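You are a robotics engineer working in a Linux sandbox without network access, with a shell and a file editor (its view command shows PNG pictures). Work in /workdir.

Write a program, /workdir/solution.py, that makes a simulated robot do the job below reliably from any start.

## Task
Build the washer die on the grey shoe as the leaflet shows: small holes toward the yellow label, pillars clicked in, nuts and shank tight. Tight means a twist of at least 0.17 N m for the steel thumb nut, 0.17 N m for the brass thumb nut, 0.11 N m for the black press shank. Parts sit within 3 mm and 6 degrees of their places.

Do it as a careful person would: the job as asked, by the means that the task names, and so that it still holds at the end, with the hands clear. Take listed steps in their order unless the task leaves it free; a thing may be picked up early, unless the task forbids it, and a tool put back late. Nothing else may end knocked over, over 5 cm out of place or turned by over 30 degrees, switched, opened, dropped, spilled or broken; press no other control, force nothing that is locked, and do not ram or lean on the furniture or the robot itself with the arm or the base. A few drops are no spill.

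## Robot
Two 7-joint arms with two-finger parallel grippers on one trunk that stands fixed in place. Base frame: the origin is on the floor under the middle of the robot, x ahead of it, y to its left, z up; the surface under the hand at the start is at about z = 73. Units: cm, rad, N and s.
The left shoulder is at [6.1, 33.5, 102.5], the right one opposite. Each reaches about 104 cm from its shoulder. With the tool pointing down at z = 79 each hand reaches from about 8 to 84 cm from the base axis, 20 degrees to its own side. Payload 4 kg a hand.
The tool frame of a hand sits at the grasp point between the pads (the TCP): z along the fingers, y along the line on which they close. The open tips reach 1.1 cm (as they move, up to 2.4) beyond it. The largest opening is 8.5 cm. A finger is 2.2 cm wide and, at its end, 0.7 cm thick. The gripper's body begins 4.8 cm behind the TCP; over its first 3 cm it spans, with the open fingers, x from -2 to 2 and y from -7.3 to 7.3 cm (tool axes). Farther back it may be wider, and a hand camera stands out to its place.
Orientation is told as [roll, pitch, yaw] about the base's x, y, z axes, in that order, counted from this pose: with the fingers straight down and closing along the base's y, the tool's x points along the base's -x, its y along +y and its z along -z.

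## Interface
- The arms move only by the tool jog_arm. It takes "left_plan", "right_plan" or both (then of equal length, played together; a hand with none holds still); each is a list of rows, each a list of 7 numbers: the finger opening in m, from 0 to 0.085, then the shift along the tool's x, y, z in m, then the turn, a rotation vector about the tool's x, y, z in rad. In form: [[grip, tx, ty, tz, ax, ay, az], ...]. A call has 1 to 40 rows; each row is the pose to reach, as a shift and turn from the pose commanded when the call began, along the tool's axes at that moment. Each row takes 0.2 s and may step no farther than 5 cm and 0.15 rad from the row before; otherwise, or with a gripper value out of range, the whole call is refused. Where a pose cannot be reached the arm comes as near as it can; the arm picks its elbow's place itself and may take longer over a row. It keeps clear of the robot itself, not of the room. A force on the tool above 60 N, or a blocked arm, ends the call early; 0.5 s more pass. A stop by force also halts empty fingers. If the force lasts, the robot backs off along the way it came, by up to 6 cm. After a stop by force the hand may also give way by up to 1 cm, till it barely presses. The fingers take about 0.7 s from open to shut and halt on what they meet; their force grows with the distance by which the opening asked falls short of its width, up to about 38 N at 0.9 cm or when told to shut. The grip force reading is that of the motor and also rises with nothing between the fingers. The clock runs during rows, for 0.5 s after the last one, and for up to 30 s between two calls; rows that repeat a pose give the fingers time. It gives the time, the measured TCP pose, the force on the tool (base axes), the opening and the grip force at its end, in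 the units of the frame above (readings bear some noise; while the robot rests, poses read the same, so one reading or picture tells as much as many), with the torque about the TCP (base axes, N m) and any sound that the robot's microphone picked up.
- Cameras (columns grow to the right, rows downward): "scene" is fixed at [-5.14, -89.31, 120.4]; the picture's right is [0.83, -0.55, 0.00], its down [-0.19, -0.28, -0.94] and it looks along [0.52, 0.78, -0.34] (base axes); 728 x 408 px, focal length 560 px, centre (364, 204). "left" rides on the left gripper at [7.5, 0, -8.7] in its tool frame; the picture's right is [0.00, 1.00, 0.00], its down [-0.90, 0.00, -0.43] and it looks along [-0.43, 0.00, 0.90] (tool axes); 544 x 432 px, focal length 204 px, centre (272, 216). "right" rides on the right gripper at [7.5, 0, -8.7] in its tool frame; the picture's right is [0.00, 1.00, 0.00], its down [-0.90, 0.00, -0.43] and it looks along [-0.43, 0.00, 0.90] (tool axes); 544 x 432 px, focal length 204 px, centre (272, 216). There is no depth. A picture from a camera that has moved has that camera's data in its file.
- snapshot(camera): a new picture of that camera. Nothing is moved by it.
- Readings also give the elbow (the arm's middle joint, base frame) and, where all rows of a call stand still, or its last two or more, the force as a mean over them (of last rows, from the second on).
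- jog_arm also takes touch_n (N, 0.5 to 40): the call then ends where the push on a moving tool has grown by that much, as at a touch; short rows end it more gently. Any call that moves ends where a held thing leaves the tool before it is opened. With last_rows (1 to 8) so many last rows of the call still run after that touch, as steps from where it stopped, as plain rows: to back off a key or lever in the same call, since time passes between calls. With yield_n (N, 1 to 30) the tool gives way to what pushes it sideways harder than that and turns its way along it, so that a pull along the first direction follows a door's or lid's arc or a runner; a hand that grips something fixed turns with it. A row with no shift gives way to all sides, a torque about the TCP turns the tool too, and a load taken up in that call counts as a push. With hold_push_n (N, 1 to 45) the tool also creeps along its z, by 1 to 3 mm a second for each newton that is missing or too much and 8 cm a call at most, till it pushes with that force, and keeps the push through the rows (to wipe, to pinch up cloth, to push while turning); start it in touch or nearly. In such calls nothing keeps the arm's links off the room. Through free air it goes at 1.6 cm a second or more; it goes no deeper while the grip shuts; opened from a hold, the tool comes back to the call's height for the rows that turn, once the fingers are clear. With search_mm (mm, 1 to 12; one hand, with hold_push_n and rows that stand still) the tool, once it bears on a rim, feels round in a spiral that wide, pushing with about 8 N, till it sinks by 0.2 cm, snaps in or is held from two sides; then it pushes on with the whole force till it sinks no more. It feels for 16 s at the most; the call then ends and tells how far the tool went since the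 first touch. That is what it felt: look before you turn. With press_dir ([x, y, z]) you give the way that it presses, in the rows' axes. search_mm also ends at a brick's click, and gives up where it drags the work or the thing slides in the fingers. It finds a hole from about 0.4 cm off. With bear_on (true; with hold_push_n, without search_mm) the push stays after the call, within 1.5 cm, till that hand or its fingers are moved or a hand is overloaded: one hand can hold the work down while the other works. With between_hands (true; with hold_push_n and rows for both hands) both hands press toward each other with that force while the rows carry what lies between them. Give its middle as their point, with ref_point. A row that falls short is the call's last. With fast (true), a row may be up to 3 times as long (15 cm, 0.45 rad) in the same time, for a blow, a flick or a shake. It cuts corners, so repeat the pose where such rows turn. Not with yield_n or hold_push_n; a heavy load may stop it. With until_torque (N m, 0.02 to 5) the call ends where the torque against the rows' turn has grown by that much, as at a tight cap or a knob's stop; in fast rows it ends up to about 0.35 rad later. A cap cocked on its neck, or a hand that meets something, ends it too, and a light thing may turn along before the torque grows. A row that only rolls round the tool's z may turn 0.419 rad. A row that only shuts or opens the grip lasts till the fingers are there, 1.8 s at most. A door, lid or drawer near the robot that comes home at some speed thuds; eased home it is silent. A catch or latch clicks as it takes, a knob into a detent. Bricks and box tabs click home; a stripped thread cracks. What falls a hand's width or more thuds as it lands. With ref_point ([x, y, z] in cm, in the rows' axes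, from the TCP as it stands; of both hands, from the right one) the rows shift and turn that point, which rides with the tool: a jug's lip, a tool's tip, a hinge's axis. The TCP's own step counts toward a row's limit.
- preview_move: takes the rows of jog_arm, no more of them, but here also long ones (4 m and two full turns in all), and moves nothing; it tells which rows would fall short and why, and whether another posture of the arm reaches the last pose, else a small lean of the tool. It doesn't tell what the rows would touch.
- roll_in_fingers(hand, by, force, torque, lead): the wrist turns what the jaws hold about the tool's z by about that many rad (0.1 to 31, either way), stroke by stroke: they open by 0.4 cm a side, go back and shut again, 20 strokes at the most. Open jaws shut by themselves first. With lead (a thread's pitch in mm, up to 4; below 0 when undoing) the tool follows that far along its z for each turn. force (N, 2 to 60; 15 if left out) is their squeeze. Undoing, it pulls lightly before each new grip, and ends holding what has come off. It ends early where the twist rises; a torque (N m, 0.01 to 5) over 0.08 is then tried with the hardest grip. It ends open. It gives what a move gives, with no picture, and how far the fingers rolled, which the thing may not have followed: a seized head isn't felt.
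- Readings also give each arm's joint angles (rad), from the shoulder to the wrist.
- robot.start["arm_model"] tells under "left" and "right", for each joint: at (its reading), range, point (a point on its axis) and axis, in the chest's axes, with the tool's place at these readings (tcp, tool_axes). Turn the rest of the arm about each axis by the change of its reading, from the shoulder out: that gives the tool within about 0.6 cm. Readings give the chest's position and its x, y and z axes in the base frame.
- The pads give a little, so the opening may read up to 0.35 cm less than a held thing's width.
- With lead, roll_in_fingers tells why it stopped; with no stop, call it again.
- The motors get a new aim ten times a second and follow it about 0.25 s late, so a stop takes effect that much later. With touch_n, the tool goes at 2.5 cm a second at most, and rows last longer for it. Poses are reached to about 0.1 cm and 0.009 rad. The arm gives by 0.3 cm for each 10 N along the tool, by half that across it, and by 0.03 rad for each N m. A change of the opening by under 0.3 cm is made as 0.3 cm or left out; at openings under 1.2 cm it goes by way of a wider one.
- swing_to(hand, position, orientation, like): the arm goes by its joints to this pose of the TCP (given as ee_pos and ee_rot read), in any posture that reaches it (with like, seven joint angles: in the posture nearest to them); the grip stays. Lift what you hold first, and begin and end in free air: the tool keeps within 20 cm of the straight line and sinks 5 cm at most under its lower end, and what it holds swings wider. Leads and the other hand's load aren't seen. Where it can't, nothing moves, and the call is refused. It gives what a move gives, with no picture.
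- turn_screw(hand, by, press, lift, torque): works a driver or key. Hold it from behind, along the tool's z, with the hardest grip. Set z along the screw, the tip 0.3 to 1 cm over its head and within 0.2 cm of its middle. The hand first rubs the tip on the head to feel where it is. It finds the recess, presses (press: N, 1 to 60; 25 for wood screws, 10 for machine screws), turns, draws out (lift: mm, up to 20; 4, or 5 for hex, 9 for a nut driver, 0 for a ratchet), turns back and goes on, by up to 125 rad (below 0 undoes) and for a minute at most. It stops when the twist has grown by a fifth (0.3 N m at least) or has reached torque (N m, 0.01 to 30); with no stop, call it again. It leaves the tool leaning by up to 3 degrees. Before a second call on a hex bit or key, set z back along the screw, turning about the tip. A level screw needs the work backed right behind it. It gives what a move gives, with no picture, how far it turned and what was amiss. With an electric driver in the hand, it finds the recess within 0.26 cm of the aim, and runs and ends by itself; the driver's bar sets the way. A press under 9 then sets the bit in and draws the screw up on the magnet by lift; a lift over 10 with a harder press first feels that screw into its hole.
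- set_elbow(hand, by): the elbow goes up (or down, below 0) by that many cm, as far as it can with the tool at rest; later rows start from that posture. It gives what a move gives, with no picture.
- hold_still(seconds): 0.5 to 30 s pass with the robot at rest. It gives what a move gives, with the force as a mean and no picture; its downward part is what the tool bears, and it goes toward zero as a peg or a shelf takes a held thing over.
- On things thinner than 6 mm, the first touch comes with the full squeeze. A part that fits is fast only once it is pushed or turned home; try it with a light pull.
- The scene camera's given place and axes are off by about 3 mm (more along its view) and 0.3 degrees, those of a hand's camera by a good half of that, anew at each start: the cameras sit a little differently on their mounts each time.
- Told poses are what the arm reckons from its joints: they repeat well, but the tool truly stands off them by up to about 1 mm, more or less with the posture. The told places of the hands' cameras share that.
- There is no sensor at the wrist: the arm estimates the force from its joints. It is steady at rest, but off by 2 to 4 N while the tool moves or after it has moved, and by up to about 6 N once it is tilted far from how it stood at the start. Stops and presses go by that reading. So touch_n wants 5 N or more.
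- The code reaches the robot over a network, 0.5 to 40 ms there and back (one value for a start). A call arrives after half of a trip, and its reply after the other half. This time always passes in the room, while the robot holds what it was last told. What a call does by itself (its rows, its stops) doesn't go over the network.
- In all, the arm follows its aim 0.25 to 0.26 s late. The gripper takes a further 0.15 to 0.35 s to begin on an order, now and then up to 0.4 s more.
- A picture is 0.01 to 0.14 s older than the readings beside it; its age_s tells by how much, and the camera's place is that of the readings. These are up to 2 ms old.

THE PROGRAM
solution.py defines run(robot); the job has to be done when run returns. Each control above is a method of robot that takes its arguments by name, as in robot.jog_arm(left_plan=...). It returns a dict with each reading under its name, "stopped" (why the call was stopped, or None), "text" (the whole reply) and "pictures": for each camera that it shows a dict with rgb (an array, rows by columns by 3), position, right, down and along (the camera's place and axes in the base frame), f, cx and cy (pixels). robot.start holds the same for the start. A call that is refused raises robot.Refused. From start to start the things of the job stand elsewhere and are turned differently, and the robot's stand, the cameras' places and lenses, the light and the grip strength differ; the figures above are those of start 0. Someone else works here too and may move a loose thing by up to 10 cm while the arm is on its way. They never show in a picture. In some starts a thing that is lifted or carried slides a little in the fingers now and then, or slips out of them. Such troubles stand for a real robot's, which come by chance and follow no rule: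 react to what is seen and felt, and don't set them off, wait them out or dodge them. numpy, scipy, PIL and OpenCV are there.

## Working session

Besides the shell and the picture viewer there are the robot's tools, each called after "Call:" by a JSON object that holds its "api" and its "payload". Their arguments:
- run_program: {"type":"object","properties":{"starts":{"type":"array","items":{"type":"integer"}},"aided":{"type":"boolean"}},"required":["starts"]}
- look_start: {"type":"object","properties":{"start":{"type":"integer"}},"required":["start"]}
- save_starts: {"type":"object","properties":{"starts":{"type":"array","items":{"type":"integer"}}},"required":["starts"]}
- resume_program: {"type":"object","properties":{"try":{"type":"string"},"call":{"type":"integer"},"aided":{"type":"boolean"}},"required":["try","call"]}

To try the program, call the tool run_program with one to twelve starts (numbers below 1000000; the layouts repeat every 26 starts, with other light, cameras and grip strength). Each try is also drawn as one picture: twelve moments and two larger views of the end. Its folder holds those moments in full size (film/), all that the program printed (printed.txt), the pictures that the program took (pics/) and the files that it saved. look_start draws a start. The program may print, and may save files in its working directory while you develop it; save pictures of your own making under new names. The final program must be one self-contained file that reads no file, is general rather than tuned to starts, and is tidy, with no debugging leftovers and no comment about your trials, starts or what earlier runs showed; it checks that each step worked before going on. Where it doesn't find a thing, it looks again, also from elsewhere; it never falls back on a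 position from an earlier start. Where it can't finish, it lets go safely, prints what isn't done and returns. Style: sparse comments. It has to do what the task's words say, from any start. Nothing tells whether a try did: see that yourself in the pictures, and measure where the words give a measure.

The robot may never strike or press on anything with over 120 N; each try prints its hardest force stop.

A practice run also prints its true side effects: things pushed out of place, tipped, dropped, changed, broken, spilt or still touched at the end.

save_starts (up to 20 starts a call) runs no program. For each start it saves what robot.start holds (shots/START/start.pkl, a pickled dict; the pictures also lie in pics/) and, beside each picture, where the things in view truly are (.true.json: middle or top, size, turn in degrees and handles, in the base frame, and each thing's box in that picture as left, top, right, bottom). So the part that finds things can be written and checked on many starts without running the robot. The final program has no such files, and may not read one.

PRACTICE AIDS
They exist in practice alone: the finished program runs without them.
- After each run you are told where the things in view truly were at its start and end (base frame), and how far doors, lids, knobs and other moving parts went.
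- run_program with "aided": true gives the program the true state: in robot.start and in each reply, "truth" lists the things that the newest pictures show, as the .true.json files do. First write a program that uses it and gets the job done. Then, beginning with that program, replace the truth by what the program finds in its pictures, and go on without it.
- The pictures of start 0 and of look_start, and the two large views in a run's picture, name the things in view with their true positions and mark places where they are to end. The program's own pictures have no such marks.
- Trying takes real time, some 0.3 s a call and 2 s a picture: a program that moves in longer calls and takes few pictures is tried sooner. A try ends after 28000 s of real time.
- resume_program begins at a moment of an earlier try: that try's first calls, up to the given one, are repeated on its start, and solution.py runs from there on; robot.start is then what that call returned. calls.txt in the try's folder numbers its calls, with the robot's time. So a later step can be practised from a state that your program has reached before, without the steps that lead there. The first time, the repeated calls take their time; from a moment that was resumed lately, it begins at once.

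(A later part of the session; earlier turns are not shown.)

```bash
cd /workdir && sed -n 760,1290p solution.py
```

```text
        for thing, (x, y, a) in zip(things, step[:n].reshape(-1, 3)):
            thing.t, thing.R = thing.t + (x, y, 0), rot_z(a) @ thing.R
        for mount, change in zip(mounts, step[n:].reshape(-1, 6)):
            mount += change
        for view in views:
            view.update()


# ---------------------------------------------------------------- finding

AREA = (22, -64), (101, 58)
CELL = 0.125
PLANE_STEP = 0.9


class Relief:
    """The height of the given things over the table, on a grid."""

    LOW = vec(5, -85)

    def __init__(self, things):
        grid = np.full((1360, 880), TABLE, np.float32)
        lumps = [thing.world(lump) for thing in things for lump in thing.solid.lumps]
        for p in sorted(lumps, key=lambda p: p[:, 2].max()):
            outline = cv2.convexHull(np.round((p[:, :2] - self.LOW) / CELL * 16).astype(np.int32))
            cv2.fillConvexPoly(grid, outline, max(TABLE, p[:, 2].max()), shift=4)
        self.grids = {0: grid}

    def at(self, p, margin=0.0):
        """The greatest height within the margin of each point."""
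        n = int(round(margin / CELL))
        if n not in self.grids:
            self.grids[n] = cv2.dilate(self.grids[0], cv2.getStructuringElement(cv2.MORPH_ELLIPSE, (2 * n + 1,) * 2))
        i = np.clip(np.round((p[..., :2] - self.LOW) / CELL).astype(int), 0, (879, 1359))
        return self.grids[n][i[..., 1], i[..., 0]]

    def patch(self, low, size):
        i, j = np.round((low - self.LOW) / CELL).astype(int)
        return self.grids[0][j:j + size[1], i:i + size[0]].copy()


def mark_known(views, things):
    """Marks the edges of these things in the pictures, so that they count for no other."""
    for view in views:
        view.known[:] = 0
        for thing in things:
            if np.linalg.norm(view.eye - thing.middle) < 45 + thing.solid.radius:
                p, t = seen_edges(thing, view)
                ends = view.project(p[:, None] + t[:, None] * vec(-1, 1)[:, None] * thing.solid.pitch * 0.8)
                cv2.polylines(view.known, list(np.round(ends).astype(np.int32)), False, 1, 2)


class Plan:
    """The pictures' edges, laid together on level planes over a rectangle of the table."""

    def __init__(self, views, low, high, spread=1):
        self.views, self.low, self.spread = views, np.array(low, float), spread
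        self.size = np.ceil((np.array(high) - low) / CELL / 2).astype(int) * 2
        self.explain([])

    def explain(self, things):
        """Leaves out the edges of things that are known, and the room that they take."""
        self.planes = {}
        mark_known(self.views, things)
        self.relief = Relief([t for t in things if not t.kind.round and t.kind is not LEAFLET])
        self.ground, self.tops = (relief.patch(self.low, self.size) for relief in (self.relief, Relief(things)))
        self.free = self.tops < self.ground + 0.3

    def plane(self, level, coiled):
        """The edge directions on the plane that many steps over the table."""
        if (level, coiled) not in self.planes:
            z = TABLE + 0.35 + level * PLANE_STEP
            total = np.zeros((*self.size[::-1], 2), np.float32)
            weight = np.full(self.size[::-1], 0.03, np.float32)
            for v in self.views:
                h = self.spread * (v.eye[2] - z)
                i0, i1 = (np.clip((v.eye[:2] + s * h - self.low) / CELL, 0, self.size).astype(int) for s in (-1, 1))
                if (i1 - i0).min() < 4:
                    continue
                corner = vec(*(self.low + i0 * CELL), z) - v.eye
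                K = np.array([[v.f, 0, v.centre[0]], [0, v.f, v.centre[1]], [0, 0, 1]])
                H = K @ v.axes.T @ np.c_[[CELL, 0, 0], [0, CELL, 0], corner]
                image, mask = (cv2.warpPerspective(a, H, (i1 - i0).tolist(), flags=mode | cv2.WARP_INVERSE_MAP)
                               for a, mode in ((v.layer(coiled), cv2.INTER_LINEAR),
                                               (v.usable * (2 - v.known), cv2.INTER_NEAREST)))
                x, y = (corner[k] + np.arange(i1[k] - i0[k]) * CELL for k in (0, 1))
                w = np.outer(np.exp(-2.5 * (y / h) ** 2), np.exp(-2.5 * (x / h) ** 2)).astype(np.float32)
                window = np.s_[i0[1]:i1[1], i0[0]:i1[0]]
                field = edge_directions(image, EDGE_FLOOR * min(1.0, CELL * v.f / h))
                total[window] += field * (w * (mask == 2))[..., None]
                weight[window] += w * mask * np.float32(0.5)
            self.planes[level, coiled] = (total / weight[..., None]).astype(np.float16)
        return self.planes[level, coiled]

    def field(self, height, coiled):
        """The edge directions at a height over whatever is known to lie there."""
        levels = np.round((self.ground + height - TABLE - 0.35) / PLANE_STEP).astype(np.int8)
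        field = np.zeros((*levels.shape, 2), np.float32)
        for level in np.unique(levels[self.free]):
            here = self.free & (levels == level)
            field[here] = self.plane(level, coiled)[here]
        return field

    def matches(self, kind, attitudes, count, plane=None):
        """The best places for a kind's outline as seen from above: on what is known, or in the plane given."""
        solid, up = Thing(kind, attitudes[0], UP).solid, attitudes[0][2]
        scale = 1 if solid.radius < 2 or len(attitudes) == 1 else 2
        cell = CELL * scale
        heights = (solid.points - solid.middle) @ up
        level = heights.max() * abs(up[2]) if kind.round else heights.min() + kind.height * (kind is not LEAFLET)
        if plane is None:
            field, ground, free = self.field(level - heights.min(), solid.coiled), self.ground, self.free
        else:
            field = self.plane(plane, solid.coiled).astype(np.float32)
            ground = np.full_like(self.ground, TABLE + 0.35 + plane * PLANE_STEP - level + heights.min())
            free = (ground > TABLE - 0.5) & (ground < ndimage.maximum_filter(self.tops, int(2 * solid.radius / CELL)) + 1)
        field = cv2.split(cv2.resize(field, None, fx=1 / scale, fy=1 / scale, interpolation=cv2.INTER_AREA))
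        points, tangents = solid.edges(solid.middle + 500 * up)
        near = np.abs((points - solid.middle) @ up - level) < (0.7 if abs(up[2]) < 0.5 else 0.25)
        points, tangents = points[near] - solid.middle, tangents[near]
        share = np.full(len(points), 1 / ((tangents @ attitudes[0].T)[:, :2] ** 2).sum())
        if solid.outline:
            # A straight edge that runs on past both ends is no such part.
            side, step = tangents[:, 2] > 0.5, UP * (kind.height + 0.5)
            points = np.vstack([points, points[side] + step, points[side] - step])
            tangents = np.vstack([tangents, tangents[side], tangents[side]])
            share = np.r_[share, -0.4 * share[side], -0.4 * share[side]]
        half = int(np.linalg.norm(points, axis=1).max() / cell) + 3
        best = np.zeros(field[0].shape, np.float32)
        which = np.zeros(best.shape, np.uint8)
        for n, R in enumerate(attitudes):
            p, t = points @ R.T, tangents @ R.T
            weights = np.c_[t[:, 1] ** 2 - t[:, 0] ** 2, -2 * t[:, 0] * t[:, 1]] * share[:, None]
            kernel = np.zeros((2 * half + 1, 2 * half + 1, 2), np.float32)
            i = np.round(p[:, :2] / cell).astype(int) + half
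            np.add.at(kernel, (i[:, 1], i[:, 0]), weights)
            kernel = cv2.split(cv2.GaussianBlur(kernel, (0, 0), 0.5))
            score = sum(cv2.filter2D(f, -1, k, borderType=cv2.BORDER_CONSTANT) for f, k in zip(field, kernel))
            which[score > best] = n
            best = np.maximum(best, score)
        best *= free[::scale, ::scale]
        peaks = np.argwhere((best == ndimage.maximum_filter(best, int(2.0 / cell))) & (best > 0.08))
        found = []
        for j, i in sorted(peaks, key=lambda k: -best[k[0], k[1]])[:count]:
            R = attitudes[which[j, i]]
            middle = vec(*(self.low + (vec(i, j) + (scale - 1) / 4) * cell), ground[j * scale, i * scale] - heights.min())
            found.append(Thing(kind, R, middle - R @ solid.middle))
            found[-1].score = best[j, i]
        return found


def flat(step, span=PI):
    return [rot_z(a) for a in np.arange(0, span - 1e-6, np.radians(step))]


def plain(kind):
    return [flat(360 if kind.round else 4)]


def odd(kind):
    """Groups of attitudes of a turned part that has fallen over."""
    lying = [R @ kind.lying for R in flat(min(12, 36 / kind.height), PI if kind.two_ended else 2 * PI)]
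    return [lying] + [[rot_y(PI)]] * (not kind.two_ended) if kind.round else []


def shortlist(things, views, count):
    """The best so many of the things whose colour the pictures bear out; those in a crowd count for less."""
    chosen, things = [], list(things)
    places, scores = np.array([t.middle for t in things]), vec(*(t.score for t in things))
    while len(chosen) < count and scores.any():
        k = scores.argmax()
        scores[k] = 0
        if hue_match(things[k], nearest_views(views, places[k], 3)) > 0.1:
            chosen.append(things[k])
            scores[np.linalg.norm(places - places[k], axis=1) < 15] *= 0.93
    return chosen
def clash(thing, others):
    """Whether the thing would reach into the table or into another thing."""
    p = thing.world(thing.solid.core)
    near = [o for o in others if o is not thing and o.distance(thing.middle, False) < thing.solid.radius]
    gaps = np.array([o.distance(p) for o in near] + [np.ones(len(p))])
    if p[:, 2].min() < TABLE - 0.3 or (gaps < -0.15).mean(1).max() > 0.08 or (gaps.min(0) < 0).mean() > 0.3:
        return True
    return any((thing.distance(o.world(o.solid.core), thing.guided) < -0.1).mean() > 0.08 for o in near)


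def rests(thing, others):
    """Whether the thing touches the table or other things on all sides of its middle."""
    p = thing.world(np.vstack([thing.solid.points, thing.solid.core]))
    touches = [p[p[:, 2] < TABLE + 0.4]]
    for other in others:
        if other.kind is not LEAFLET and other.distance(thing.middle, False) < thing.solid.radius + 0.4:
            q = other.world(other.solid.points)
            touches += [p[other.distance(p) < 0.4], q[thing.distance(q) < 0.4]]
    around = (np.vstack(touches) - thing.middle) @ np.array([R[0] for R in flat(45, 2 * PI)]).T
    return around.max(0, initial=-1).min() > -0.4


def settle(thing, views, others, ground, dropped):
    """The best fit near this pose: flat on what is under it, or else tilted over an edge."""
    def rate(trial, penalty, *freedom):
        fit(trial, views, others, (4, 3, 2, 1.5), *freedom)
        trial.score = 0 if clash(trial, others) else likeness(trial, views, others) - penalty - unusual
        return trial

    views = nearest_views(views, thing.middle, 5)
    if thing.kind.round and not thing.level and thing.kind.height > 2:
        along = unit(thing.R[:, 2] * (1, 1, 0))
        for way, turns in ((np.cross(along, UP), (0,)), (along, (0,) if thing.kind.two_ended else (0, PI))):
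            starts = [thing.tilted(UP * a).moved(way * by) for a in turns for by in (0, 0.5, -0.5, 1, -1)]
            if agreement(fit(thing.copy(), views, others, (4, 2)), views, others) > 0.08:
                thing = max((fit(t, views, others, (3, 2)) for t in starts), key=lambda t: agreement(t, views, others))
    unusual = 0 if thing.tilt < 1 or thing.kind in (SHANK, SPRING, *dropped) else 0.1
    outline = thing.world(thing.solid.points)
    foot, under = outline[:, 2].min(), ground.at(outline, 0.25)
    under = np.where(under < foot + 1.5, under, foot)
    low, high = under.min(), under.max()
    trials = [rate(thing.copy(), 0)]
    if high - low > 0.3 and trials[0].score + clash(trials[0], others) > 0.1:
        other = thing.copy()
        other.t[2] += (high if high - foot > foot - low else low) - foot
        trials.append(rate(other, 0.03))
        axis = np.cross(unit(((under - under.mean()) @ (outline - thing.middle)) * (1, 1, 0)), UP)
        for angle in (0.3, 0.7) if thing.kind.height < 2 or not thing.level else ():
            tilted = thing.tilted(axis * min(angle, angle * 1.7 / thing.solid.radius))
            tilted.t[2] += low - tilted.world(thing.solid.points)[:, 2].min()
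            rate(tilted, 0.06, (1, 1, 0.1), (0.05, 0.05, 0.2))
            if abs(tilted.tilt - thing.tilt) > 0.07:
                trials.append(tilted)
    return max(trials, key=lambda t: t.score)


def face_holes(thing, views, others):
    """A plate or its half-turned twin, whichever has its holes where the pictures do."""
    views = nearest_views(views, thing.middle, 5)
    twin = fit(thing.spun(PI), views, others, (2, 1.5))
    twin.score = thing.score + likeness(twin, views, others) - likeness(thing, views, others)
    return twin if twin.score > thing.score else thing


class Scene:
    """What is known to be on the table."""

    def __init__(self):
        self.things, self.refuted = [], []
        self.dropped = {}  # kinds that may have fallen over, with where they were last
        self.shoe = self.board = None

    def of(self, kind):
        return [t for t in self.things if t.kind is kind]

    def missing(self, kinds=PLATES + ROUNDS):
        return [k for k in kinds if len(self.of(k)) < k.count]

    def loose(self):
        return [t for t in self.things if t.kind in PLATES + ROUNDS and not t.fitted]

    def others(self, *things):
        return [t for t in self.things if t not in things]

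    def refute(self, thing):
        """Drops a thing; a find of its kind at that place counts for less from now on."""
        self.things = self.others(thing)
        self.refuted.append(thing)

    def doubts(self, thing):
        return [t for t in self.refuted if t.kind is thing.kind and np.linalg.norm(t.middle - thing.middle) < 1]

    def find_fixtures(self, plan, mounts):
        """Finds the shoe, the board and the leaflet, and with them the cameras' mounts."""
        def best(found):
            for thing in found:
                views = nearest_views(plan.views, thing.t, 8)
                fit(thing, views, reaches=(6, 4, 3, 2))
                singly = sorted(agreement(fit(thing.copy(), [v], reaches=(6, 4, 3, 2)), [v]) for v in views)
                thing.score = sum(singly[-3:]) / 3
            return max((t for t in found if t.score > 0.28), key=lambda t: t.score, default=None)

        plan.explain([])
        self.shoe = best(plan.matches(SHOE, flat(3), 3))
        self.board = best(plan.matches(BOARD, flat(3, 2 * PI), 3))
        if self.shoe is None or self.board is None:
            return False
        self.things = [self.shoe, self.board]
        calibrate(self.things, plan.views, mounts)
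        return self.find_leaflet(plan.views) and self.face_label(plan.views)

    def find_leaflet(self, views):
        behind = Plan(views, (self.shoe.t[0] + 12, AREA[0][1]), (min(114, self.shoe.t[0] + 42), AREA[1][1]), 2)
        leaning = [rot_z(a) @ rot_y(LEAFLET_LEAN) for a in np.radians(np.arange(-25, 26))]
        found = [fit(thing, views, (), (8, 5, 3, 2)) for thing in behind.matches(LEAFLET, leaning, 12)]
        for thing in found:
            thing.score = agreement(thing, views, self.things)
        self.things += sorted(found, key=lambda t: -t.score)[:1]
        return bool(found)

    def face_label(self, views):
        """Turns the shoe's model so that the label is on its -y side."""
        yellow = []
        for side in (-1, 1):
            face = self.shoe.world(np.array([(x, 4.5 * side, z) for x in range(-4, 5) for z in (0.6, 1.1, 1.6)]))
            facing = [v for v in views if side * unit(self.shoe.local(v.eye) - (0, 4.5 * side, 1))[1] > 0.25]
            yellow.append(tint(face, nearest_views(facing, face[13], 4))[1])
        if yellow[1] > yellow[0]:
            self.shoe.R = self.shoe.R @ rot_z(PI)
        return max(yellow) > 0.25

    def find(self, plan, earlier=(), least=0.3):
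        """Adds the missing parts that the plan shows, the plain poses first; gives all candidates."""
        def candidates(kinds, attitudes, count, first=0):
            plan.explain(self.things)
            return [settle(thing, plan.views, self.things, plan.relief, self.dropped)
                    for kind in self.missing(kinds) for group in attitudes(kind)
                    for thing in shortlist(plan.matches(kind, group, 15 * count), plan.views, count)[first:]]

        found = []
        for x in (-10.5, -5.5) if self.missing([PILLAR]) else ():
            pillar = Thing(PILLAR, np.eye(3), self.board.world(vec(x, RACK_Y, RACK_FLOOR)))
            views = nearest_views(plan.views, pillar.middle, 5)
            pillar.score = likeness(fit(pillar, views, self.things, shift=(0.1, 0.1, 0)), views, self.things)
            self.accept([pillar], 0.45)
            found.append(pillar)
        plan.explain(self.things)
        for thing in (t for t in earlier if not t.level or t.kind in self.dropped):
            views = nearest_views(plan.views, thing.middle, 4)
            fit(thing, views, self.things, shift=(0.3, 0.3, 0.1), spin=(0.05, 0.05, 0.2))
            thing.score = likeness(thing, views, self.things) - (0.02 if thing.kind in self.dropped else 0.08)
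            found.append(thing)
        if self.missing(PLATES):
            found += [face_holes(t, plan.views, self.things) for t in candidates(PLATES, plain, 4)]
            self.accept(found, 0.4)
        if self.missing(ROUNDS):
            found += candidates(ROUNDS, plain, 14)
            self.accept([t for t in found if t.kind not in self.dropped], 0.5)
        if self.missing(ROUNDS):
            found += candidates(ROUNDS, odd, 8)
            self.accept(found, 0.5)
        if self.missing(ROUNDS) and plan.size.prod() * CELL ** 2 > 4000:
            found += candidates(ROUNDS, lambda kind: plain(kind) + odd(kind), 30, 8)
        self.accept(found, least)
        mark_known(plan.views, [])
        return found

    def find_fallen(self, kind, views, low, high, guesses):
        """Candidates for a part at any height and tilt, as when it has dropped on the work."""
        starts, found = [], []
        for some in [views] if kind.round else [[v] for v in views[:3]]:
            plan = Plan(some, low, high)
            plan.explain(self.things)
            for plane, group in itertools.product(range(0, 16, 2 - kind.round), plain(kind) + odd(kind)):
                starts += plan.matches(kind, group, 2, plane)
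        mark_known(views, self.things)
        trials = [thing.tilted(angle * axis) for thing in shortlist(starts, views, 24 if kind.round else 10)
                  for axis, angle in [(UP, 0), *itertools.product(thing.R.T[int(thing.tilt > 1):2], (0.35, -0.35))]]
        for trial in trials + guesses:
            trial.guided = trial in guesses
            close = nearest_views(views, trial.middle, 4)
            fit(trial, close, self.things, (8, 5, 3, 2, 1.5), (1, 1, 1), (0.3, 0.3, 0.3))
            if (trial.guided or rests(trial, self.things)) and not clash(trial, self.things):
                trial.score = likeness(trial, close, self.things) - 0.02
                found.append(trial)
        mark_known(views, [])
        return found

    def find_seated(self, places, views):
        """Candidates for a part that has dropped into one of these places; a sunk ring shows only its bore."""
        for thing in places:
            thing.guided, flush, close = True, thing.kind in RINGS, nearest_views(views, thing.middle, 4)
            mark_known(close, self.things * flush)
            fit(thing, close, self.things, (3, 2, 1.5), (0.03, 0.03, 0.15), (0, 0, 0))
            thing.score = likeness(thing, close, self.things) + (0.08 if flush else -0.08)
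        mark_known(views, [])
        return places

    def accept(self, found, least):
        def worth(thing):
            return thing.score - 0.1 * len(self.doubts(thing))

        for thing in sorted(found, key=lambda t: -worth(t)):
            if worth(thing) > least and thing not in self.things and self.missing([thing.kind]):
                if not clash(thing, self.things):
                    self.things.append(thing)


# ---------------------------------------------------------------- grasps

SPINS = np.arange(24) * PI / 12
MOST_LEAN = 1.0


def box_points(box, pitch):
    sides = [np.linspace(a, b, int(np.ceil(abs(b - a) / pitch)) + 1) for a, b in np.reshape(box, (3, 2))]
    p = np.stack(np.meshgrid(*sides), -1).reshape(-1, 3)
    return p[((p == p.min(0)) | (p == p.max(0))).any(1)]


@functools.lru_cache(None)
def hand_points(width):
    """Points on the fingers and on the rest of the hand, in the tool's frame."""
    y, tip = width / 2, tip_length(width)
    fingers = [(-1.1, 1.1, y, y + 0.7, tip - 0.6, tip), (-1.1, 1.1, y, y + 1.3, tip - 3.9, tip - 0.6)]
    body = [(-1.4, 1.4, y + 0.5, y + 3.1, tip - 5.5, tip - 3.9), (-1.9, 1.9, 0, y / 2 + 5, -7.8, -4.8),
            (-1.9, 1.9, 4, 7.1, -9.8, -6.3), (-3.8, 3.8, 0, 3.8, -14, -7.8), (6.3, 9.9, 0, 2.3, -12, -8.1),
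            (-5.3, -3, 0, 2, -12, -8.5)]
    wrist = [(-4.7, 4.7, 0, 4.7, -36, -14), (4.7, 8, 0, 4.5, -20, -16)]
    halves = ([box_points(b, 0.35) for b in fingers],
              [box_points(b, 0.9) for b in body] + [box_points(b, 2.4) for b in wrist])
    return [np.vstack(half + [p * (1, -1, 1) for p in half]) for half in halves]


def room(p, R, widths, relief):
    """The margin that the hand keeps when it comes straight down to a pose; 0 if it would touch."""
    fingers, body = (np.vstack([hand_points(round(w, 1))[k] for w in widths]) @ R.T + p for k in (0, 1))
    kept = 0
    for margin in (0.12, 0.35, 0.7):
        if (fingers[:, 2] < relief.at(fingers, margin) + 0.1).any():
            break
        if (body[:, 2] < relief.at(body, margin + 0.4) + 0.4).any():
            break
        kept = margin
    return kept


class Grasp:
    """The tool's pose in a part's frame, set by a point of the pads that lies on the part's axis."""

    def __init__(self, kind, slant, across, depth, height, cost, yaw=0.0):
        self.kind, self.slant, self.across, self.cost = kind, slant, across, cost
        self.R = tool_axes(yaw, slant)
        self.width, self.contact = 5.4, 1.0
        if kind.round:
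            z = np.arange(0.025, kind.height, 0.05)
            x, _, down = (np.outer(z - height, UP) @ self.R + (across, 0, -depth)).T
            radii = sum(r * ((z >= z0) & (z < z1)) for _, _, r, z0, z1 in kind.solid.rods)
            on_pads = (np.abs(x) < 1.1) & (down < 0) & (down > -3.7)
            self.width = 2 * radii[(np.abs(x) < 1.2) & (down < 0.1)].max(initial=0.4)
            self.contact = 0.05 * (on_pads & (2 * radii > self.width - 0.01)).sum()
        self.t = UP * height - self.R @ vec(across, 0, tip_length(self.width) - depth)
        self.low = height - depth * np.cos(slant) - 1.1 * np.sin(abs(slant)) + across * np.sin(slant)
        self.slack = 0.8 * min(3.5, kind.height - self.low)  # how far the part can slide down and stay held
        self.hover = max(2.5, self.slack + 0.8)

    def on(self, thing):
        return thing.world(self.t), thing.R @ self.R

    def part(self, p, R):
        """The part as it sits in a tool at this pose."""
        axes = R @ self.R.T
        return Thing(self.kind, axes, p - axes @ self.t)


class EndGrasp(Grasp):
    """A turned part on its side, held by its ends with the tips that deep past its axis."""

    def __init__(self, kind, sense, depth, cost):
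        super().__init__(kind, PI / 2, 0, depth, kind.height / 2, cost)
        self.width, self.contact = kind.height, 1.0
        self.R = np.array([[0, 0, 1], [sense, 0, 0], [0, sense, 0]], float)
        self.t = UP * kind.height / 2 - self.R[:, 2] * (tip_length(self.width) - depth)


@functools.lru_cache(None)
def grasps(kind):
    """All ways to hold a kind, the best first."""
    found = []
    if not kind.round:
        for yaw, slant, across in itertools.product((0, PI), (0, 0.2, -0.2, 0.35, -0.35), (0, 1, -1, 2, -2)):
            height = kind.hold + (1.1 - across * np.sign(slant)) * np.sin(abs(slant))
            found.append(Grasp(kind, slant, across, 0, height, 5 * abs(slant) + abs(across), yaw))
            if not slant:
                found.append(Grasp(kind, 0, across, 0, kind.height - 0.48, 1.5 + abs(across), yaw))
        return sorted(found, key=lambda g: g.cost)
    for across, rise in itertools.product((0, 0.35, -0.35, 0.7, -0.7), (0, 0.3, -0.3, -1.0)):
        if 0.15 <= kind.hold + rise <= kind.height - 0.35:
            found.append(Grasp(kind, 0, across, 0, kind.hold + rise, 3 * abs(across) + 2 * abs(rise)))
    pads = [(0.5, 0.3), (0.3, 0.7), (0, 0.3), (-0.3, 0.25), (-0.7, 0.25)] + [(-0.1, 0), (-0.35, 0)] * kind.squat
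    for slant, sign in itertools.product((0.25, 0.5, 0.68, 0.85, 1.2, PI / 2, 1.9, 2.4), (1, -1)):
        for n, (forward, depth) in enumerate(pads):
            heights = [kind.hold + depth * np.cos(slant) + (1.1 - forward) * np.sin(slant), 0.62 * kind.height]
            heights += [0.48 * kind.height] * kind.squat
            if slant > 1:
                heights = kind.height * (vec(0.5, 0.72, 0.3, 0.92) if slant < 2 else vec(0.35))
            for m, height in enumerate(heights):
                cost = 0.5 + 2.5 * slant + 0.15 * n + 0.5 * m
                found.append(Grasp(kind, sign * slant, sign * forward, depth, height, cost))
    if kind.height < OPEN - 2:
        found += [EndGrasp(kind, sense, depth, 7 - depth) for sense in (1, -1) for depth in (0.55, 0.2)]
    for grasp in found:
        grasp.cost += 3 * max(0, 0.8 - grasp.contact)
    return sorted((g for g in found if g.contact > 0.29), key=lambda g: g.cost)


def stances(thing):
    """The poses of a part that are the same to look at; in the first its y axis is level."""
    if not thing.kind.round:
        return [thing.spun(a) for a in ((0, PI) if thing.kind is TOP else (0,))]
    ends = [thing, thing.reversed()] if thing.kind.two_ended else [thing]
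    ends = [t for t in ends if t.R[2, 2] > -0.5 or not t.kind.two_ended]
    return [t.spun(a + (np.arctan2(t.R[2, 1], t.R[2, 0]) if abs(t.R[2, 2]) < 0.999 else -t.yaw))
            for t in ends for a in SPINS]


def best_stance(arm, grasp, poses, relief, rise, play):
    """Of a part's poses the one at which the arm holds it best: cost, pose, room for the fingers."""
    best = np.inf, None, 0
    for pose in poses:
        p, R = grasp.on(pose)
        if R[2, 2] > -np.cos(MOST_LEAN) or abs(R[2, 1]) > 0.55:
            continue
        if not (arm.kin.reaches(p, R) and arm.kin.reaches(p + UP * rise, R)):
            continue
        cost, gap = np.inf, 0
        for wider in play:
            margin = room(p, R, (grasp.width, min(OPEN, grasp.width + wider)), relief)
            if margin:
                cost, gap = min((cost, gap), (2.5 * (0.7 - margin) + 0.6 * (play[0] - wider) + 4 * abs(R[2, 1]), wider))
            if margin == 0.7:
                break
        if cost < best[0]:
            low, comfort = arm.kin.posture(p, R)
            high, more = arm.kin.posture(p + UP * rise, R, low)
            cost += 0.5 * (comfort + more)
            if cost < best[0] and np.abs(low - high).max() < 1.0:
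                best = cost, pose, gap
    return best


# ---------------------------------------------------------------- moving and looking

class Worker:
    """Moves the arms clear of the known things and keeps the scene up to date."""
```

```bash
cd /workdir && sed -n 1290,1830p solution.py
```

```text
    """Moves the arms clear of the known things and keeps the scene up to date."""

    def __init__(self, robot):
        self.arms = [Arm(robot, 'left'), Arm(robot, 'right')]
        self.active = None
        self.scene = Scene()

    def use(self, arm):
        if self.active not in (None, arm):
            self.park(self.active)
        self.active = arm

    def park(self, arm):
        self.go(arm, vec(34, 46 * arm.kin.sign, 100), tool_axes(arm.kin.sign))

    def outline(self, arm, width=0.0):
        """Points on the hand and its load, in the tool's frame."""
        points = np.vstack(hand_points(round(max(arm.width, arm.grip, width), 1)))[::2]
        if arm.load:
            part = arm.load.part(np.zeros(3), np.eye(3))
            edges = part.world(part.solid.points)
            points = np.vstack([points, edges, edges - arm.load.slack * arm.axes[2]])
        return points

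    def shortfall(self, points, p, R, gap):
        """How much higher these points of a tool have to be to keep a gap over everything."""
        world = points @ R.T + p
        return max(0.0, (Relief(self.scene.things).at(world, 0.6) + gap - world[:, 2]).max())

    def open_hand(self, arm, width=OPEN):
        """Sets the empty fingers, first rising as far as they need for it."""
        if abs(arm.width - width) > 0.5:
            points = np.vstack([self.outline(arm), self.outline(arm, width)])
            rise = self.shortfall(points, arm.pos, arm.axes, 0.6)
            if rise:
                arm.lift(rise + 0.2)
            arm.fingers(width)

    def go(self, arm, p, R):
        """Rises, swings over and comes down, no higher than is needed to clear everything."""
        points, relief = self.outline(arm), Relief(self.scene.things)
        unseen = [k for k in self.scene.missing() if not (arm.load and arm.load.kind is k)]
        levels = [z for z in (3.5, 7.2, 12.7, 17, 24) if all(z > k.height + 1.5 for k in unseen)]

        def raised(p, R, level):
            rise = max(0, level - p[2] - (points @ R[2]).min())
            higher = p + np.outer(np.linspace(rise, 0, 9), UP)
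            return next((q for q in higher if arm.kin.reaches(q, R, stretch)), p)

        def clearance(q0, legs):
            gap = np.inf
            for _, _, q1 in legs:
                for share in np.linspace(0, 1, 3 + int(np.abs(q1 - q0).max() / 0.06)):
                    tcp, tool = arm.kin.forward(q0 + share * (q1 - q0))[:2]
                    world = points @ tool.T + tcp
                    gap = min(gap, (world[:, 2] - relief.at(world, 1.0)).min())
                q0 = q1
            return gap

        def drawn_in(p, R, q, by, level):
            """A stop nearer to the shoulder, where a stretched arm can rise higher."""
            p = raised(p + by * unit((arm.kin.shoulder - p) * (1, 1, 0)), R, level)
            return p, R, arm.kin.polish(arm.kin.polish(q, p, R), p, R)

        best = 0.3, None, None
        for inset, level, via in itertools.product((0, 9, 18), TABLE + vec(*levels), (False, True)):
            stretch = 0.8 * bool(inset)
            start, end = raised(arm.aim, arm.aim_axes, level), raised(p, R, level)
            q0, q1 = arm.kin.polish(arm.joints, start, arm.aim_axes), arm.kin.posture(end, R, arm.joints, stretch)[0]
            if q1 is None:
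                continue
            ends = (start, arm.aim_axes, q0), (end, R, arm.kin.polish(q1, end, R))
            a, b = (drawn_in(*stop, inset, level) if inset and np.hypot(*(stop[0] - arm.kin.shoulder)[:2]) > 55
                    else stop for stop in ends)
            q = (a[2] + b[2]) / 2
            inner = [a] * (a is not ends[0]) + [drawn_in((a[0] + b[0]) / 2, arm.kin.forward(q)[1], q, 8, level + 2)] * via
            inner += [b] * (b is not ends[1])
            if not all(arm.kin.reaches(*stop[:2], stretch) and arm.kin.within(stop[2]) for stop in inner):
                continue
            stops = [ends[0], *inner, ends[1]]
            legs = [leg for a, b in zip(stops, stops[1:]) for leg in arm.legs(a[0], a[2], *b)]
            gap = clearance(q0, legs)
            if gap > best[0] + 0.1 * bool(best[2]):
                best = gap, start, legs
            if gap > 1.3:
                break
        _, start, legs = best
        if legs is None:
            raise Trouble(f'no clear way for the {arm.side} arm')
        if start[2] > arm.aim[2] + 0.2:
            arm.lift(start[2] - arm.pos[2], 3)
        for leg in legs:
            arm.swing(*leg)
        if arm.aim[2] > p[2] + 0.2:
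            arm.move(p, step=3)

    def viewpoint(self, arm, point, distance, headings, relief):
        """The best clear pose from which the arm's camera looks down on a point: cost, place, axes."""
        options = []
        for heading, lean in itertools.product(headings, (0, -0.25, -0.5, -0.8, 0.25, 0.5)):
            R = tool_axes(heading, lean)
            ray = R @ vec(-0.34, 0, 0.94)
            p = point - distance * ray - R @ CAMERA
            if arm.kin.reaches(p + UP, R):
                options.append((abs(lean) + 3 * (1 + ray[2]), p, R))
        best = np.inf, None, None
        for cost, p, R in sorted(options, key=lambda o: o[0]):
            world = np.vstack(hand_points(OPEN)) @ R.T + p
            if cost < best[0] and (world[:, 2] - relief.at(world, 1.5)).min() > 1.8:
                cost += 0.2 * arm.kin.posture(p, R, arm.joints)[1]
                best = min(best, (cost, p, R), key=lambda o: o[0])
        return best

    def look_at(self, point, distance=19, arms=None, heading=None):
        """A picture of a point, if possible from about this heading; None if no arm gets there."""
        relief = Relief(self.scene.things)
        headings = SPINS[::2] if heading is None else heading + vec(0, -0.5, 0.5)
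        for reach in (distance, distance + 6, distance + 13):
            options = [(*self.viewpoint(arm, point, reach, headings, relief), arm)
                       for arm in arms or self.arms]
            cost, p, R, arm = min(options, key=lambda o: o[0] + 0.35 * (o[3] is not self.active))
            if p is not None:
                try:
                    self.use(arm)
                    self.open_hand(arm)
                    self.go(arm, p, R)
                    return arm.look()
                except Trouble as trouble:
                    continue
        return None

    def look_round(self, point, count, distance=19):
        """Pictures of a point from several sides."""
        views = [self.look_at(point, distance)]
        first = 0 if views[0] is None else np.arctan2(*(point - views[0].eye)[1::-1])
        for turn_by in (1.8, -1.8, PI):
            if sum(v is not None for v in views) < count:
                views.append(self.look_at(point, distance, heading=first + turn_by))
        return [v for v in views if v is not None]

    def overview(self, height):
        """Pictures of the near table, taken from higher than anything on it."""
        views = []
        for arm in self.arms:
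            self.park(arm)
        for arm in self.arms:
            self.use(arm)
            self.open_hand(arm)
            sign = arm.kin.sign
            rows = [(35, 0, (46, 30, 14, -2)), (52, sign * PI / 2, (-14, 1, 16, 31, 46)), (61, 0, (46, 32, 18, 6))]
            for x, yaw, ys in rows:
                R = tool_axes(yaw)
                for y in ys:
                    p = vec(x, sign * y - 2, height) - R @ CAMERA
                    if arm.kin.posture(p, R)[0] is not None:
                        self.go(arm, p, R)
                        views.append(arm.look())
        return views

    def survey(self):
        scene, mounts = self.scene, [arm.mount for arm in self.arms]
        views = []
        for height in (102, 110):
            views += self.overview(height)
            if scene.find_fixtures(Plan(views, *AREA), mounts):
                break
        else:
            raise Stuck('the shoe with its label, or the board, was not found')
        for arm in self.arms[::-1]:
            side = scene.shoe.middle + (0, -3 * arm.kin.sign, 0)
            views += [self.look_at(side, 27, [arm], a * arm.kin.sign) for a in (0, PI / 2, PI, -PI / 2)]
        views += self.far_side()
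        views = [v for v in views if v is not None]
        calibrate([scene.shoe, scene.board], views, mounts)
        found = scene.find(Plan(views, *AREA))
        calibrate([t for t in scene.things if t.level and t.score > 0.55 or t is scene.shoe], views, mounts)
        self.make_sure(views, found)
        return views

    def far_side(self):
        relief, views = Relief(self.scene.things), []
        for x, ys in ((78, (48, 32, 16, 0, -16, -32, -48)), (91, (-48, -32, -16, 0, 16, 32, 48))):
            for y in ys:
                around = vec(x, y, 0) + np.array([(0, 0, 0), (-6, 0, 0), (0, 6, 0), (0, -6, 0)])
                clear = around[relief.at(around, 2.0) < TABLE + 3]
                if len(clear):
                    views.append(self.look_at(clear[0] + UP * TABLE, 31))
        return views

    def make_sure(self, views, found, known=(), area=AREA, least=0.3):
        """Looks closely at faint new finds and at the likeliest places of what is missing."""
        scene, seen = self.scene, []
        for _ in range(3):
            faint = [t for t in scene.loose() if t.score < 0.47 and t not in known]
            for kind in scene.missing():
                likely = [t for t in found if t.kind is kind and t.score > 0.12 and not clash(t, scene.things)]
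                faint += sorted(likely, key=lambda t: -t.score)[:2]
            fresh = []
            for thing in faint:
                if all(np.linalg.norm(thing.middle - p) > 4 for p in seen):
                    seen.append(thing.middle)
                    fresh += self.look_round(thing.middle, 2, 21)
            if not fresh:
                return
            views += fresh
            scene.things = scene.others(*faint)
            found = scene.find(Plan(views, *area), faint, least)

    def search(self, near, kind, seats):
        """Looks for a part that is not where it was: round that place and in its seats, then everywhere."""
        scene, views, near = self.scene, [], vec(*near[:2], TABLE + 1)
        scene.dropped[kind] = near
        ring = [near + 11 * R[0] for R in flat(72, 2 * PI)]
        for span, least in ((15, 0.32), (24, 0.3), (200, 0.2)):
            if span == 15:
                views += self.look_round(near, 3, 27)
                if seats and np.linalg.norm(near - scene.shoe.t) < 20:
                    views += self.look_round(np.mean([seat.pose(scene.shoe).middle for seat in seats], axis=0), 2, 21)
            elif span == 24:
                views += [self.look_at(np.clip(p, (28, -56, 0), (96, 54, 99)), 28) for p in ring]
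            else:
                views += self.overview(104) + self.far_side()
            views = [v for v in views if v is not None]
            area = np.maximum(near[:2] - span, AREA[0]), np.minimum(near[:2] + span, AREA[1])
            self.forget_moved(views)
            known = list(scene.things)
            found = scene.find(Plan(views, *area))
            if not any(t.kind is kind and t.score > 0.55 for t in scene.others(*known)):
                scene.things = [t for t in scene.things if t in known or t.kind is not kind]
                found += scene.find_fallen(kind, views, *area, [t for seat in seats for t in seat.cocked(scene.shoe)])
                seated = scene.find_seated([seat.pose(scene.shoe, seat.catch) for seat in seats], views)
                scene.accept([t for t in found + seated if t.kind is kind], least)
                known += seated
            self.make_sure(views, [t for t in found if t.score > least - 0.1], known, area, least)
            if not scene.missing([kind]):
                return

    def forget_moved(self, views, keep=None):
        """Follows loose things that were nudged; drops and gives those that close pictures no longer show."""
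        gone, things = [], self.scene.things
        for thing in self.scene.loose():
            close = [v for v in nearest_views(views, thing.middle, 3) if np.linalg.norm(v.eye - thing.middle) < 33
                     and len(seen_edges(thing, v, things)[0]) > 0.8 * len(thing.solid.edges(thing.local(v.eye))[0])]
            if close and thing is not keep:
                stayed = fit(thing.copy(), close, things, (3, 2), (0.3, 0.3, 0))
                nudged = fit(thing.copy(), close, things, (10, 8, 5, 3, 2))
                score = agreement(stayed, close, things)
                if likeness(nudged, close, things) > max(0.45, score + 0.2):
                    thing.R, thing.t = nudged.R, nudged.t
                elif score < min(0.17, 0.25 * thing.score):
                    gone.append(thing)
        self.scene.things = self.scene.others(*gone)
        self.scene.dropped.update((t.kind, t.middle) for t in gone)
        return gone


# ---------------------------------------------------------------- planning

@dataclasses.dataclass(eq=False)
class Seat:
    """A part's place in the shoe's frame, and how the part gets there."""

    kind: Kind
    x: float
    y: float
    z: float
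    entry: float  # how far over its place the part first meets the work
    base: Kind = SHOE  # what it is lined up with
    rim: float = 0.0  # a surface that the fingers must stay above
    catch: float = 0.0  # how far over its place a thread or a snap holds it up
    push: float = 0.0
    torque: float = 0.0
    pitch: float = 1.25
    thing: Thing = None
    proud: float = 0.0
    tight: bool = False
    done: bool = False
    fell_in: bool = False

    def pose(self, shoe, above=0.0):
        return Thing(self.kind, shoe.R, shoe.world(vec(self.x, self.y, self.z + above)))

    def cocked(self, shoe):
        """Poses of a part that is caught askew on its way in."""
        if not self.kind.round:
            return [self.pose(shoe, above).tilted(shoe.R[:, 1] * angle)
                    for above in np.arange(0.6, self.entry + 0.5, 0.6) for angle in (-0.06, 0, 0.06)]
        axes = [R[0] for R in flat(30, 2 * PI)]
        if self.kind in RINGS:
            return [self.pose(shoe, 0.6).tilted(angle * axis) for axis in axes for angle in (0.55, PI / 2)]
        foot = self.pose(shoe, self.entry - 0.3).t
        return [Thing(self.kind, turn(angle * axis), foot) for axis in axes for angle in (0.12, 0.24, 0.36)]

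    def fill(self, shoe, above=0.0):
        """Takes the part as being here; a plate or a threaded part may stand that far above."""
        self.proud = above if above > 0.25 and (self.torque or not self.kind.round) else 0.0
        self.thing = self.pose(shoe, self.proud)
        self.thing.fitted = True
        return self.thing

    def vacate(self, above):
        """Takes the part as loose again, caught that far over its place."""
        thing, self.thing, self.fell_in = self.thing, None, True
        thing.t[2] += above
        thing.score, thing.fitted, thing.guided = 0.2, False, True

    def takes(self, thing, shoe):
        """Whether a part lies in this seat, or so that a push will put it there."""
        place = self.pose(shoe)
        off, R = place.local(thing.middle) - thing.solid.middle, place.R.T @ thing.R
        upright = (abs(R[2, 2]) if self.kind.two_ended else R[2, 2]) > 0.99
        in_line = self.kind.round or (abs(R[0, 0]) if self.kind is TOP else R[0, 0]) > 0.99
        low = -0.3 < off[2] < (0.8 if self.push else self.catch + 0.3 if self.kind.round else self.entry - 0.4)
        return thing.kind is self.kind and upright and in_line and low and np.hypot(*off[:2]) < 0.25

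    def stop(self, grasp):
        """How far over its place the part has to be let go."""
        return max(0.0, self.rim + 0.12 - self.z - grasp.low)

    def leeway(self, tries):
        """How far short of its goal the part counts as in; a punch can still catch on the stripper plate there."""
        if self.kind in PUNCHES:
            return 0.08
        return min(0.16, 0.09 + 0.015 * tries) if self.torque or self.rim else 0.2


def leaflet_steps():
    def both(kind, x, *args, **options):
        return [Seat(kind, side * x, 0, *args, **options) for side in (1, -1)]

    return [[Seat(DIE, 0, 0, 2.2, 3.1)],
            [Seat(LARGE_RING, 0, LARGE_Y, 2.2, 1.2, DIE, rim=3.4, push=12)],
            [Seat(SMALL_RING, 0, SMALL_Y, 2.2, 1.2, DIE, rim=3.4, push=12)],
            [Seat(STRIPPER, 0, 0, 3.4, 1.9)],
            both(STEEL_NUT, STUD_X, 4.4, 1.0, catch=0.75, torque=0.17),
            both(PILLAR, PILLAR_X, 0.6, 1.6, catch=0.13, push=45),
            both(SPRING, PILLAR_X, 2.2, 8.4),
            both(BUSH, PILLAR_X, 6.2, 4.4),
            [Seat(HOLDER, 0, 0, 6.8, 3.35)],
            [Seat(LARGE_PUNCH, 0, LARGE_Y, 3.9, 4.1, HOLDER, rim=8.0, push=8)],
            [Seat(SMALL_PUNCH, 0, SMALL_Y, 3.9, 4.1, HOLDER, rim=8.0, push=8)],
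            [Seat(SPACER, 0, 0, 8.0, 3.0, HOLDER)],
            [Seat(TOP, 0, 0, 8.8, 2.2, HOLDER)],
            both(BRASS_NUT, STUD_X, 10.0, 1.0, TOP, catch=0.75, torque=0.17),
            [Seat(SHANK, 0, 0, 9.08, 0.92, TOP, catch=0.47, torque=0.11, pitch=1.5)]]


@dataclasses.dataclass
class Move:
    cost: float
    arm: Arm
    grasp: Grasp
    thing: Thing
    stance: Thing
    play: float
    target: Thing
    release: float
    seat: Seat = None


@dataclasses.dataclass
class Touch:
    """How the finger tips bear on a part, and how far they draw it along."""

    cost: float
    arm: Arm
    thing: Thing
    p: np.ndarray
    R: np.ndarray
    shift: np.ndarray
    width: float


LOOK_RISE = 6.5
PICK_PLAY = (1.8, 1.1, 0.6)
RELEASE_PLAY = (0.9, 0.5)


class Planner(Worker):
    """Chooses which arm takes which part, how, and where to."""

    def __init__(self, robot):
        super().__init__(robot)
        self.shunned = []

    def plan_fitting(self, thing, seat):
        """The best way to take a part straight to its seat; None if there is none."""
        relief, best = Relief(self.scene.others(thing)), None
        sources, targets = stances(thing), stances(seat.pose(self.scene.shoe))
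        for grasp in grasps(thing.kind):
            stop = seat.stop(grasp)
            if best and grasp.cost > best.cost - 0.3:
                break
            if abs(grasp.slant) > thing.kind.slant or stop > min(1.4, seat.entry - 0.35):
                continue
            if seat.torque and (grasp.across or grasp.low < 0.3):
                continue
            above = [t.moved(UP * stop) for t in targets]
            for arm in self.arms:
                rise = seat.entry + grasp.hover - stop
                there, target, release = best_stance(arm, grasp, above, relief, rise, RELEASE_PLAY)
                if target is not None:
                    target = target.moved(-UP * stop)
                    here, stance, play = best_stance(arm, grasp, sources, relief, LOOK_RISE, PICK_PLAY)
                    cost = grasp.cost + here + there + 0.2 * (arm is not self.active)
                    if stance is not None and (best is None or cost < best.cost):
                        best = Move(cost, arm, grasp, thing, stance, play, target, release, seat)
        return best

    def free_spots(self, thing, takers):
        """Roomy places on the table that these arms reach from straight above, the handiest first."""
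        grid = np.stack(np.meshgrid(np.arange(34, 64, 2.0), np.arange(-40, 41, 2.0), [TABLE]), -1).reshape(-1, 3)
        space = np.min([np.minimum.reduce([t.distance(grid + UP * h, False) for h in (0.5, 2.5)])
                        for t in self.scene.others(thing)], axis=0) - (0 if thing.kind.round else thing.solid.radius - 3)
        reach = np.min([np.linalg.norm((grid - arm.kin.shoulder)[:, :2], axis=1) for arm in takers], axis=0)
        cost = 3 * np.maximum(0, 9 - space) + 0.1 * np.linalg.norm(grid - thing.middle, axis=1)
        cost += 0.1 * np.linalg.norm(grid - self.scene.shoe.t, axis=1) + np.maximum(0, reach - 60)
        good = (space > 3.5) & (reach < 66)
        spots = []
        for spot in grid[good][np.argsort(cost[good])]:
            if all(np.linalg.norm(spot - s) > 7 for s in spots + self.shunned):
                spots.append(spot)
        return spots[:5]

    def plan_setting(self, thing, takers):
        """The best way to stand a part on a free spot, or else to lay it there."""
        relief, kind = Relief(self.scene.others(thing)), thing.kind
        spots = self.free_spots(thing, takers)
        ways = [(thing, flat(15, 2 * PI))]
        if kind.round and thing.tilt > 1:
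            ways.append((thing, [R @ rot_y(PI / 2) @ rot_z(a) for R in flat(30, 2 * PI) if R[0, 0] < -0.4
                                 for a in (0, PI)]))
        elif not thing.level:
            ways += [(thing.righted(share), ways[0][1]) for share in (0.35, 0.7, 1)]
        ways += [(thing.moved(UP * shallower), ways[0][1]) for shallower in (0.2, 0.45)]
        for source, attitudes in ways:
            best, sources = None, stances(source)
            for grasp, arm in itertools.product(grasps(kind), self.arms):
                if best and grasp.cost > best.cost - 1.0:
                    break
                here, stance, play = best_stance(arm, grasp, sources, relief, LOOK_RISE, PICK_PLAY)
                if stance is not None:
                    there, target, release = self.best_spot(arm, grasp, thing, attitudes, spots, relief)
                    cost = grasp.cost + here + there
                    if target is not None and (best is None or cost < best.cost):
                        best = Move(cost, arm, grasp, thing, stance, play, target, release)
            if best:
                return best
        return None

    def best_spot(self, arm, grasp, thing, attitudes, spots, relief):
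        """Where and how a part is best let go; a squat one may be, a little above the table."""
        kind = thing.kind
        above = np.clip(0.15 - grasp.low, 0, 0.55) if kind.squat and attitudes[0][2, 2] > 0.999 else 0
        for n, spot in enumerate(spots):
            poses = [Thing(kind, R, spot + UP * (above - (kind.solid.points @ R[2]).min())) for R in attitudes]
            poses = poses if kind.round else [t for t in poses if not clash(t, self.scene.others(thing))]
            cost, target, release = best_stance(arm, grasp, poses, relief, 4, RELEASE_PLAY)
            if target is not None:
                return cost + 0.3 * n + 3 * above, target, release
        return np.inf, None, 0

    def plan_touch(self, thing, shift, attitudes, x=0.0, width=0.0):
        """The best way to bear on a part's top, x from its middle, while it moves by shift; None if there is none."""
        nearest = min(self.arms, key=lambda a: np.linalg.norm(a.kin.shoulder - thing.t))
        way = [(share * shift, Relief(self.scene.others(thing) + [thing.moved(share * shift)])) for share in (0, 0.5, 1)]
        top, options = thing.world(vec(x, 0, thing.kind.height)), []
        if thing.tilt > 1:
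            top = vec(*thing.middle[:2], 2 * thing.middle[2] - thing.world(thing.solid.points)[:, 2].min())
        for R in attitudes:
            p = top - R @ vec(-1.1 * np.sign(R[2, 0].round(2)), 0, tip_length(width))
            if all(room(p + by + UP * 0.3, R, (width,), relief) for by, relief in way):
                for arm in self.arms:
                    cost = sum(arm.kin.posture(q, R, arm.joints)[1] for q in (p + UP * 2, p + shift))
                    cost += 3 * (arm is not nearest) + 5 * abs(R[2, 0])
                    options.append(Touch(cost, arm, thing, p, R, shift, width))
        return min((o for o in options if o.cost < np.inf), key=lambda o: o.cost, default=None)

    def plan_sliding(self, thing):
        """The shortest free slide of a plate or a lying part to where the fingers can take it."""
        relief, outline = Relief(self.scene.others(thing)), thing.world(thing.solid.points)
        lengthwise, anyhow = ([tool_axes(yaw, lean) for lean in (0, 0.35, 0.7) for yaw in yaws]
                              for yaws in (thing.yaw + vec(PI / 2, -PI / 2), SPINS[::2]))
        ways = [(anyhow, 2.3 * (thing.kind in (DIE, STRIPPER, SPACER)), 0)]  # the tips keep clear of the large holes
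        ways = ways if thing.kind.round else [(lengthwise, 0, 3.4)] + ways
        holds = [grasp for grasp in grasps(thing.kind) if (abs(grasp.slant) > 1.5) == thing.kind.round][:8]
        for distance in (2.5, 4.5, 7, 11):
            options = []
            for shift in (distance * R[0] for R in flat(30, 2 * PI)):
                swept = np.vstack([outline + share * shift for share in np.linspace(0.1, 1, 8)])
                if (relief.at(swept) < swept[:, 2] + 0.2).all() and swept[:, 0].min() > 32:
                    options += [(best_stance(arm, grasp, stances(thing.moved(shift)), relief, LOOK_RISE,
                                             PICK_PLAY[:2])[0] + grasp.cost, shift)
                                for arm in self.arms for grasp in holds]
            for way, (cost, shift) in itertools.product(ways, sorted(options, key=lambda o: o[0])[:8]):
                if cost < np.inf and (touch := self.plan_touch(thing, shift, *way)):
                    return touch
        return None

    def in_the_way(self, thing, seat):
        """A loose part that lies on this one or on its seat."""
        seated = seat.pose(self.scene.shoe)
        for other in self.scene.loose():
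            p = other.world(other.solid.points)
            for below in (thing, seated) if other is not thing else ():
                flat_p = np.c_[p[:, :2], np.full(len(p), below.middle[2])]
                over = below.distance(flat_p, False) < (0.3 if below is seated else -0.1)
                if over.any() and (p[over, 2].min() > below.middle[2] if below is thing else p[:, 2].max() > seated.t[2]):
                    return other
        return None

    def next_move(self, seats):
        """Fits a part if that can be done in one go, else moves it, or what hinders it, to a free spot."""
        things = [t for t in self.scene.loose() if t.kind is seats[0].kind]
        blocker = self.in_the_way(things[0], seats[0])
        if blocker is None or len(things) > 1:
            direct = [self.plan_fitting(t, s) for t in things for s in seats
                      if t.level and self.in_the_way(t, s) is None]
            if any(direct):
                return min(filter(None, direct), key=lambda m: m.cost)
        if blocker:
            return self.plan_setting(blocker, self.arms) or self.plan_freeing(blocker, seats[0])
        over = seats[0].pose(self.scene.shoe).t + UP * (seats[0].entry + seats[0].kind.hold + 5)
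        takers = [arm for arm in self.arms if arm.kin.reaches(over, DOWN)] or self.arms
        moves = [self.plan_setting(t, takers) for t in things]
        if any(moves):
            return min(filter(None, moves), key=lambda m: m.cost)
        return self.plan_freeing(things[0], seats[0])

    def plan_freeing(self, thing, seat):
        """Makes room for the fingers by sliding the part, or by taking a neighbour away."""
        if (thing.tilt > 1) == thing.kind.round and (touch := self.plan_sliding(thing)):
            return touch
        near = sorted(self.scene.loose(), key=lambda t: t.distance(thing.middle, False))
        near = [t for t in near if t is not thing and t.score < 1 and t.distance(thing.middle, False) < 12]
        return next(filter(None, (self.plan_setting(t, self.arms) for t in near[:3]
                                  if not self.in_the_way(t, seat))), None)


# ---------------------------------------------------------------- the job
```

```bash
cd /workdir && grep -n "as trouble" -A2 src/j_robot.py; head -5 src/h_scene.py; tail -3 src/g_find.py; grep -n "note_view" src/*.py; grep -n "survey()" src/*.py *.py | head -5; python3 -m pyflakes solution.py 2>&1 | head; python3 -m pycodestyle --version 2>&1 | head -1; awk 'length>120' solution.py | wc -l
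```

```text
131:                except Trouble as trouble:
132-                    log('look failed', trouble)  #DBG
133-                    continue
def clash(thing, others):
    """Whether the thing would reach into the table or into another thing."""
    p = thing.world(thing.solid.core)
    near = [o for o in others if o is not thing and o.distance(thing.middle, False) < thing.solid.radius]
    gaps = np.array([o.distance(p) for o in near] + [np.ones(len(p))])
            chosen.append(things[k])
            scores[np.linalg.norm(places - places[k], axis=1) < 15] *= 0.93
    return chosen
src/d_arm.py:241:        note_view(self, view, reply)  #DBG
src/z_dbg.py:14:def note_view(arm, view, reply):
src/l_job.py:401:        self.survey()
hook2.py:3:    job = Job(robot); job.survey()
solution.py:2214:        self.survey()
solution_010.py:1873:        self.survey()
solution_014.py:2036:        self.survey()
python3.13: No module named pyflakes
python3.13: No module named pycodestyle
10
```

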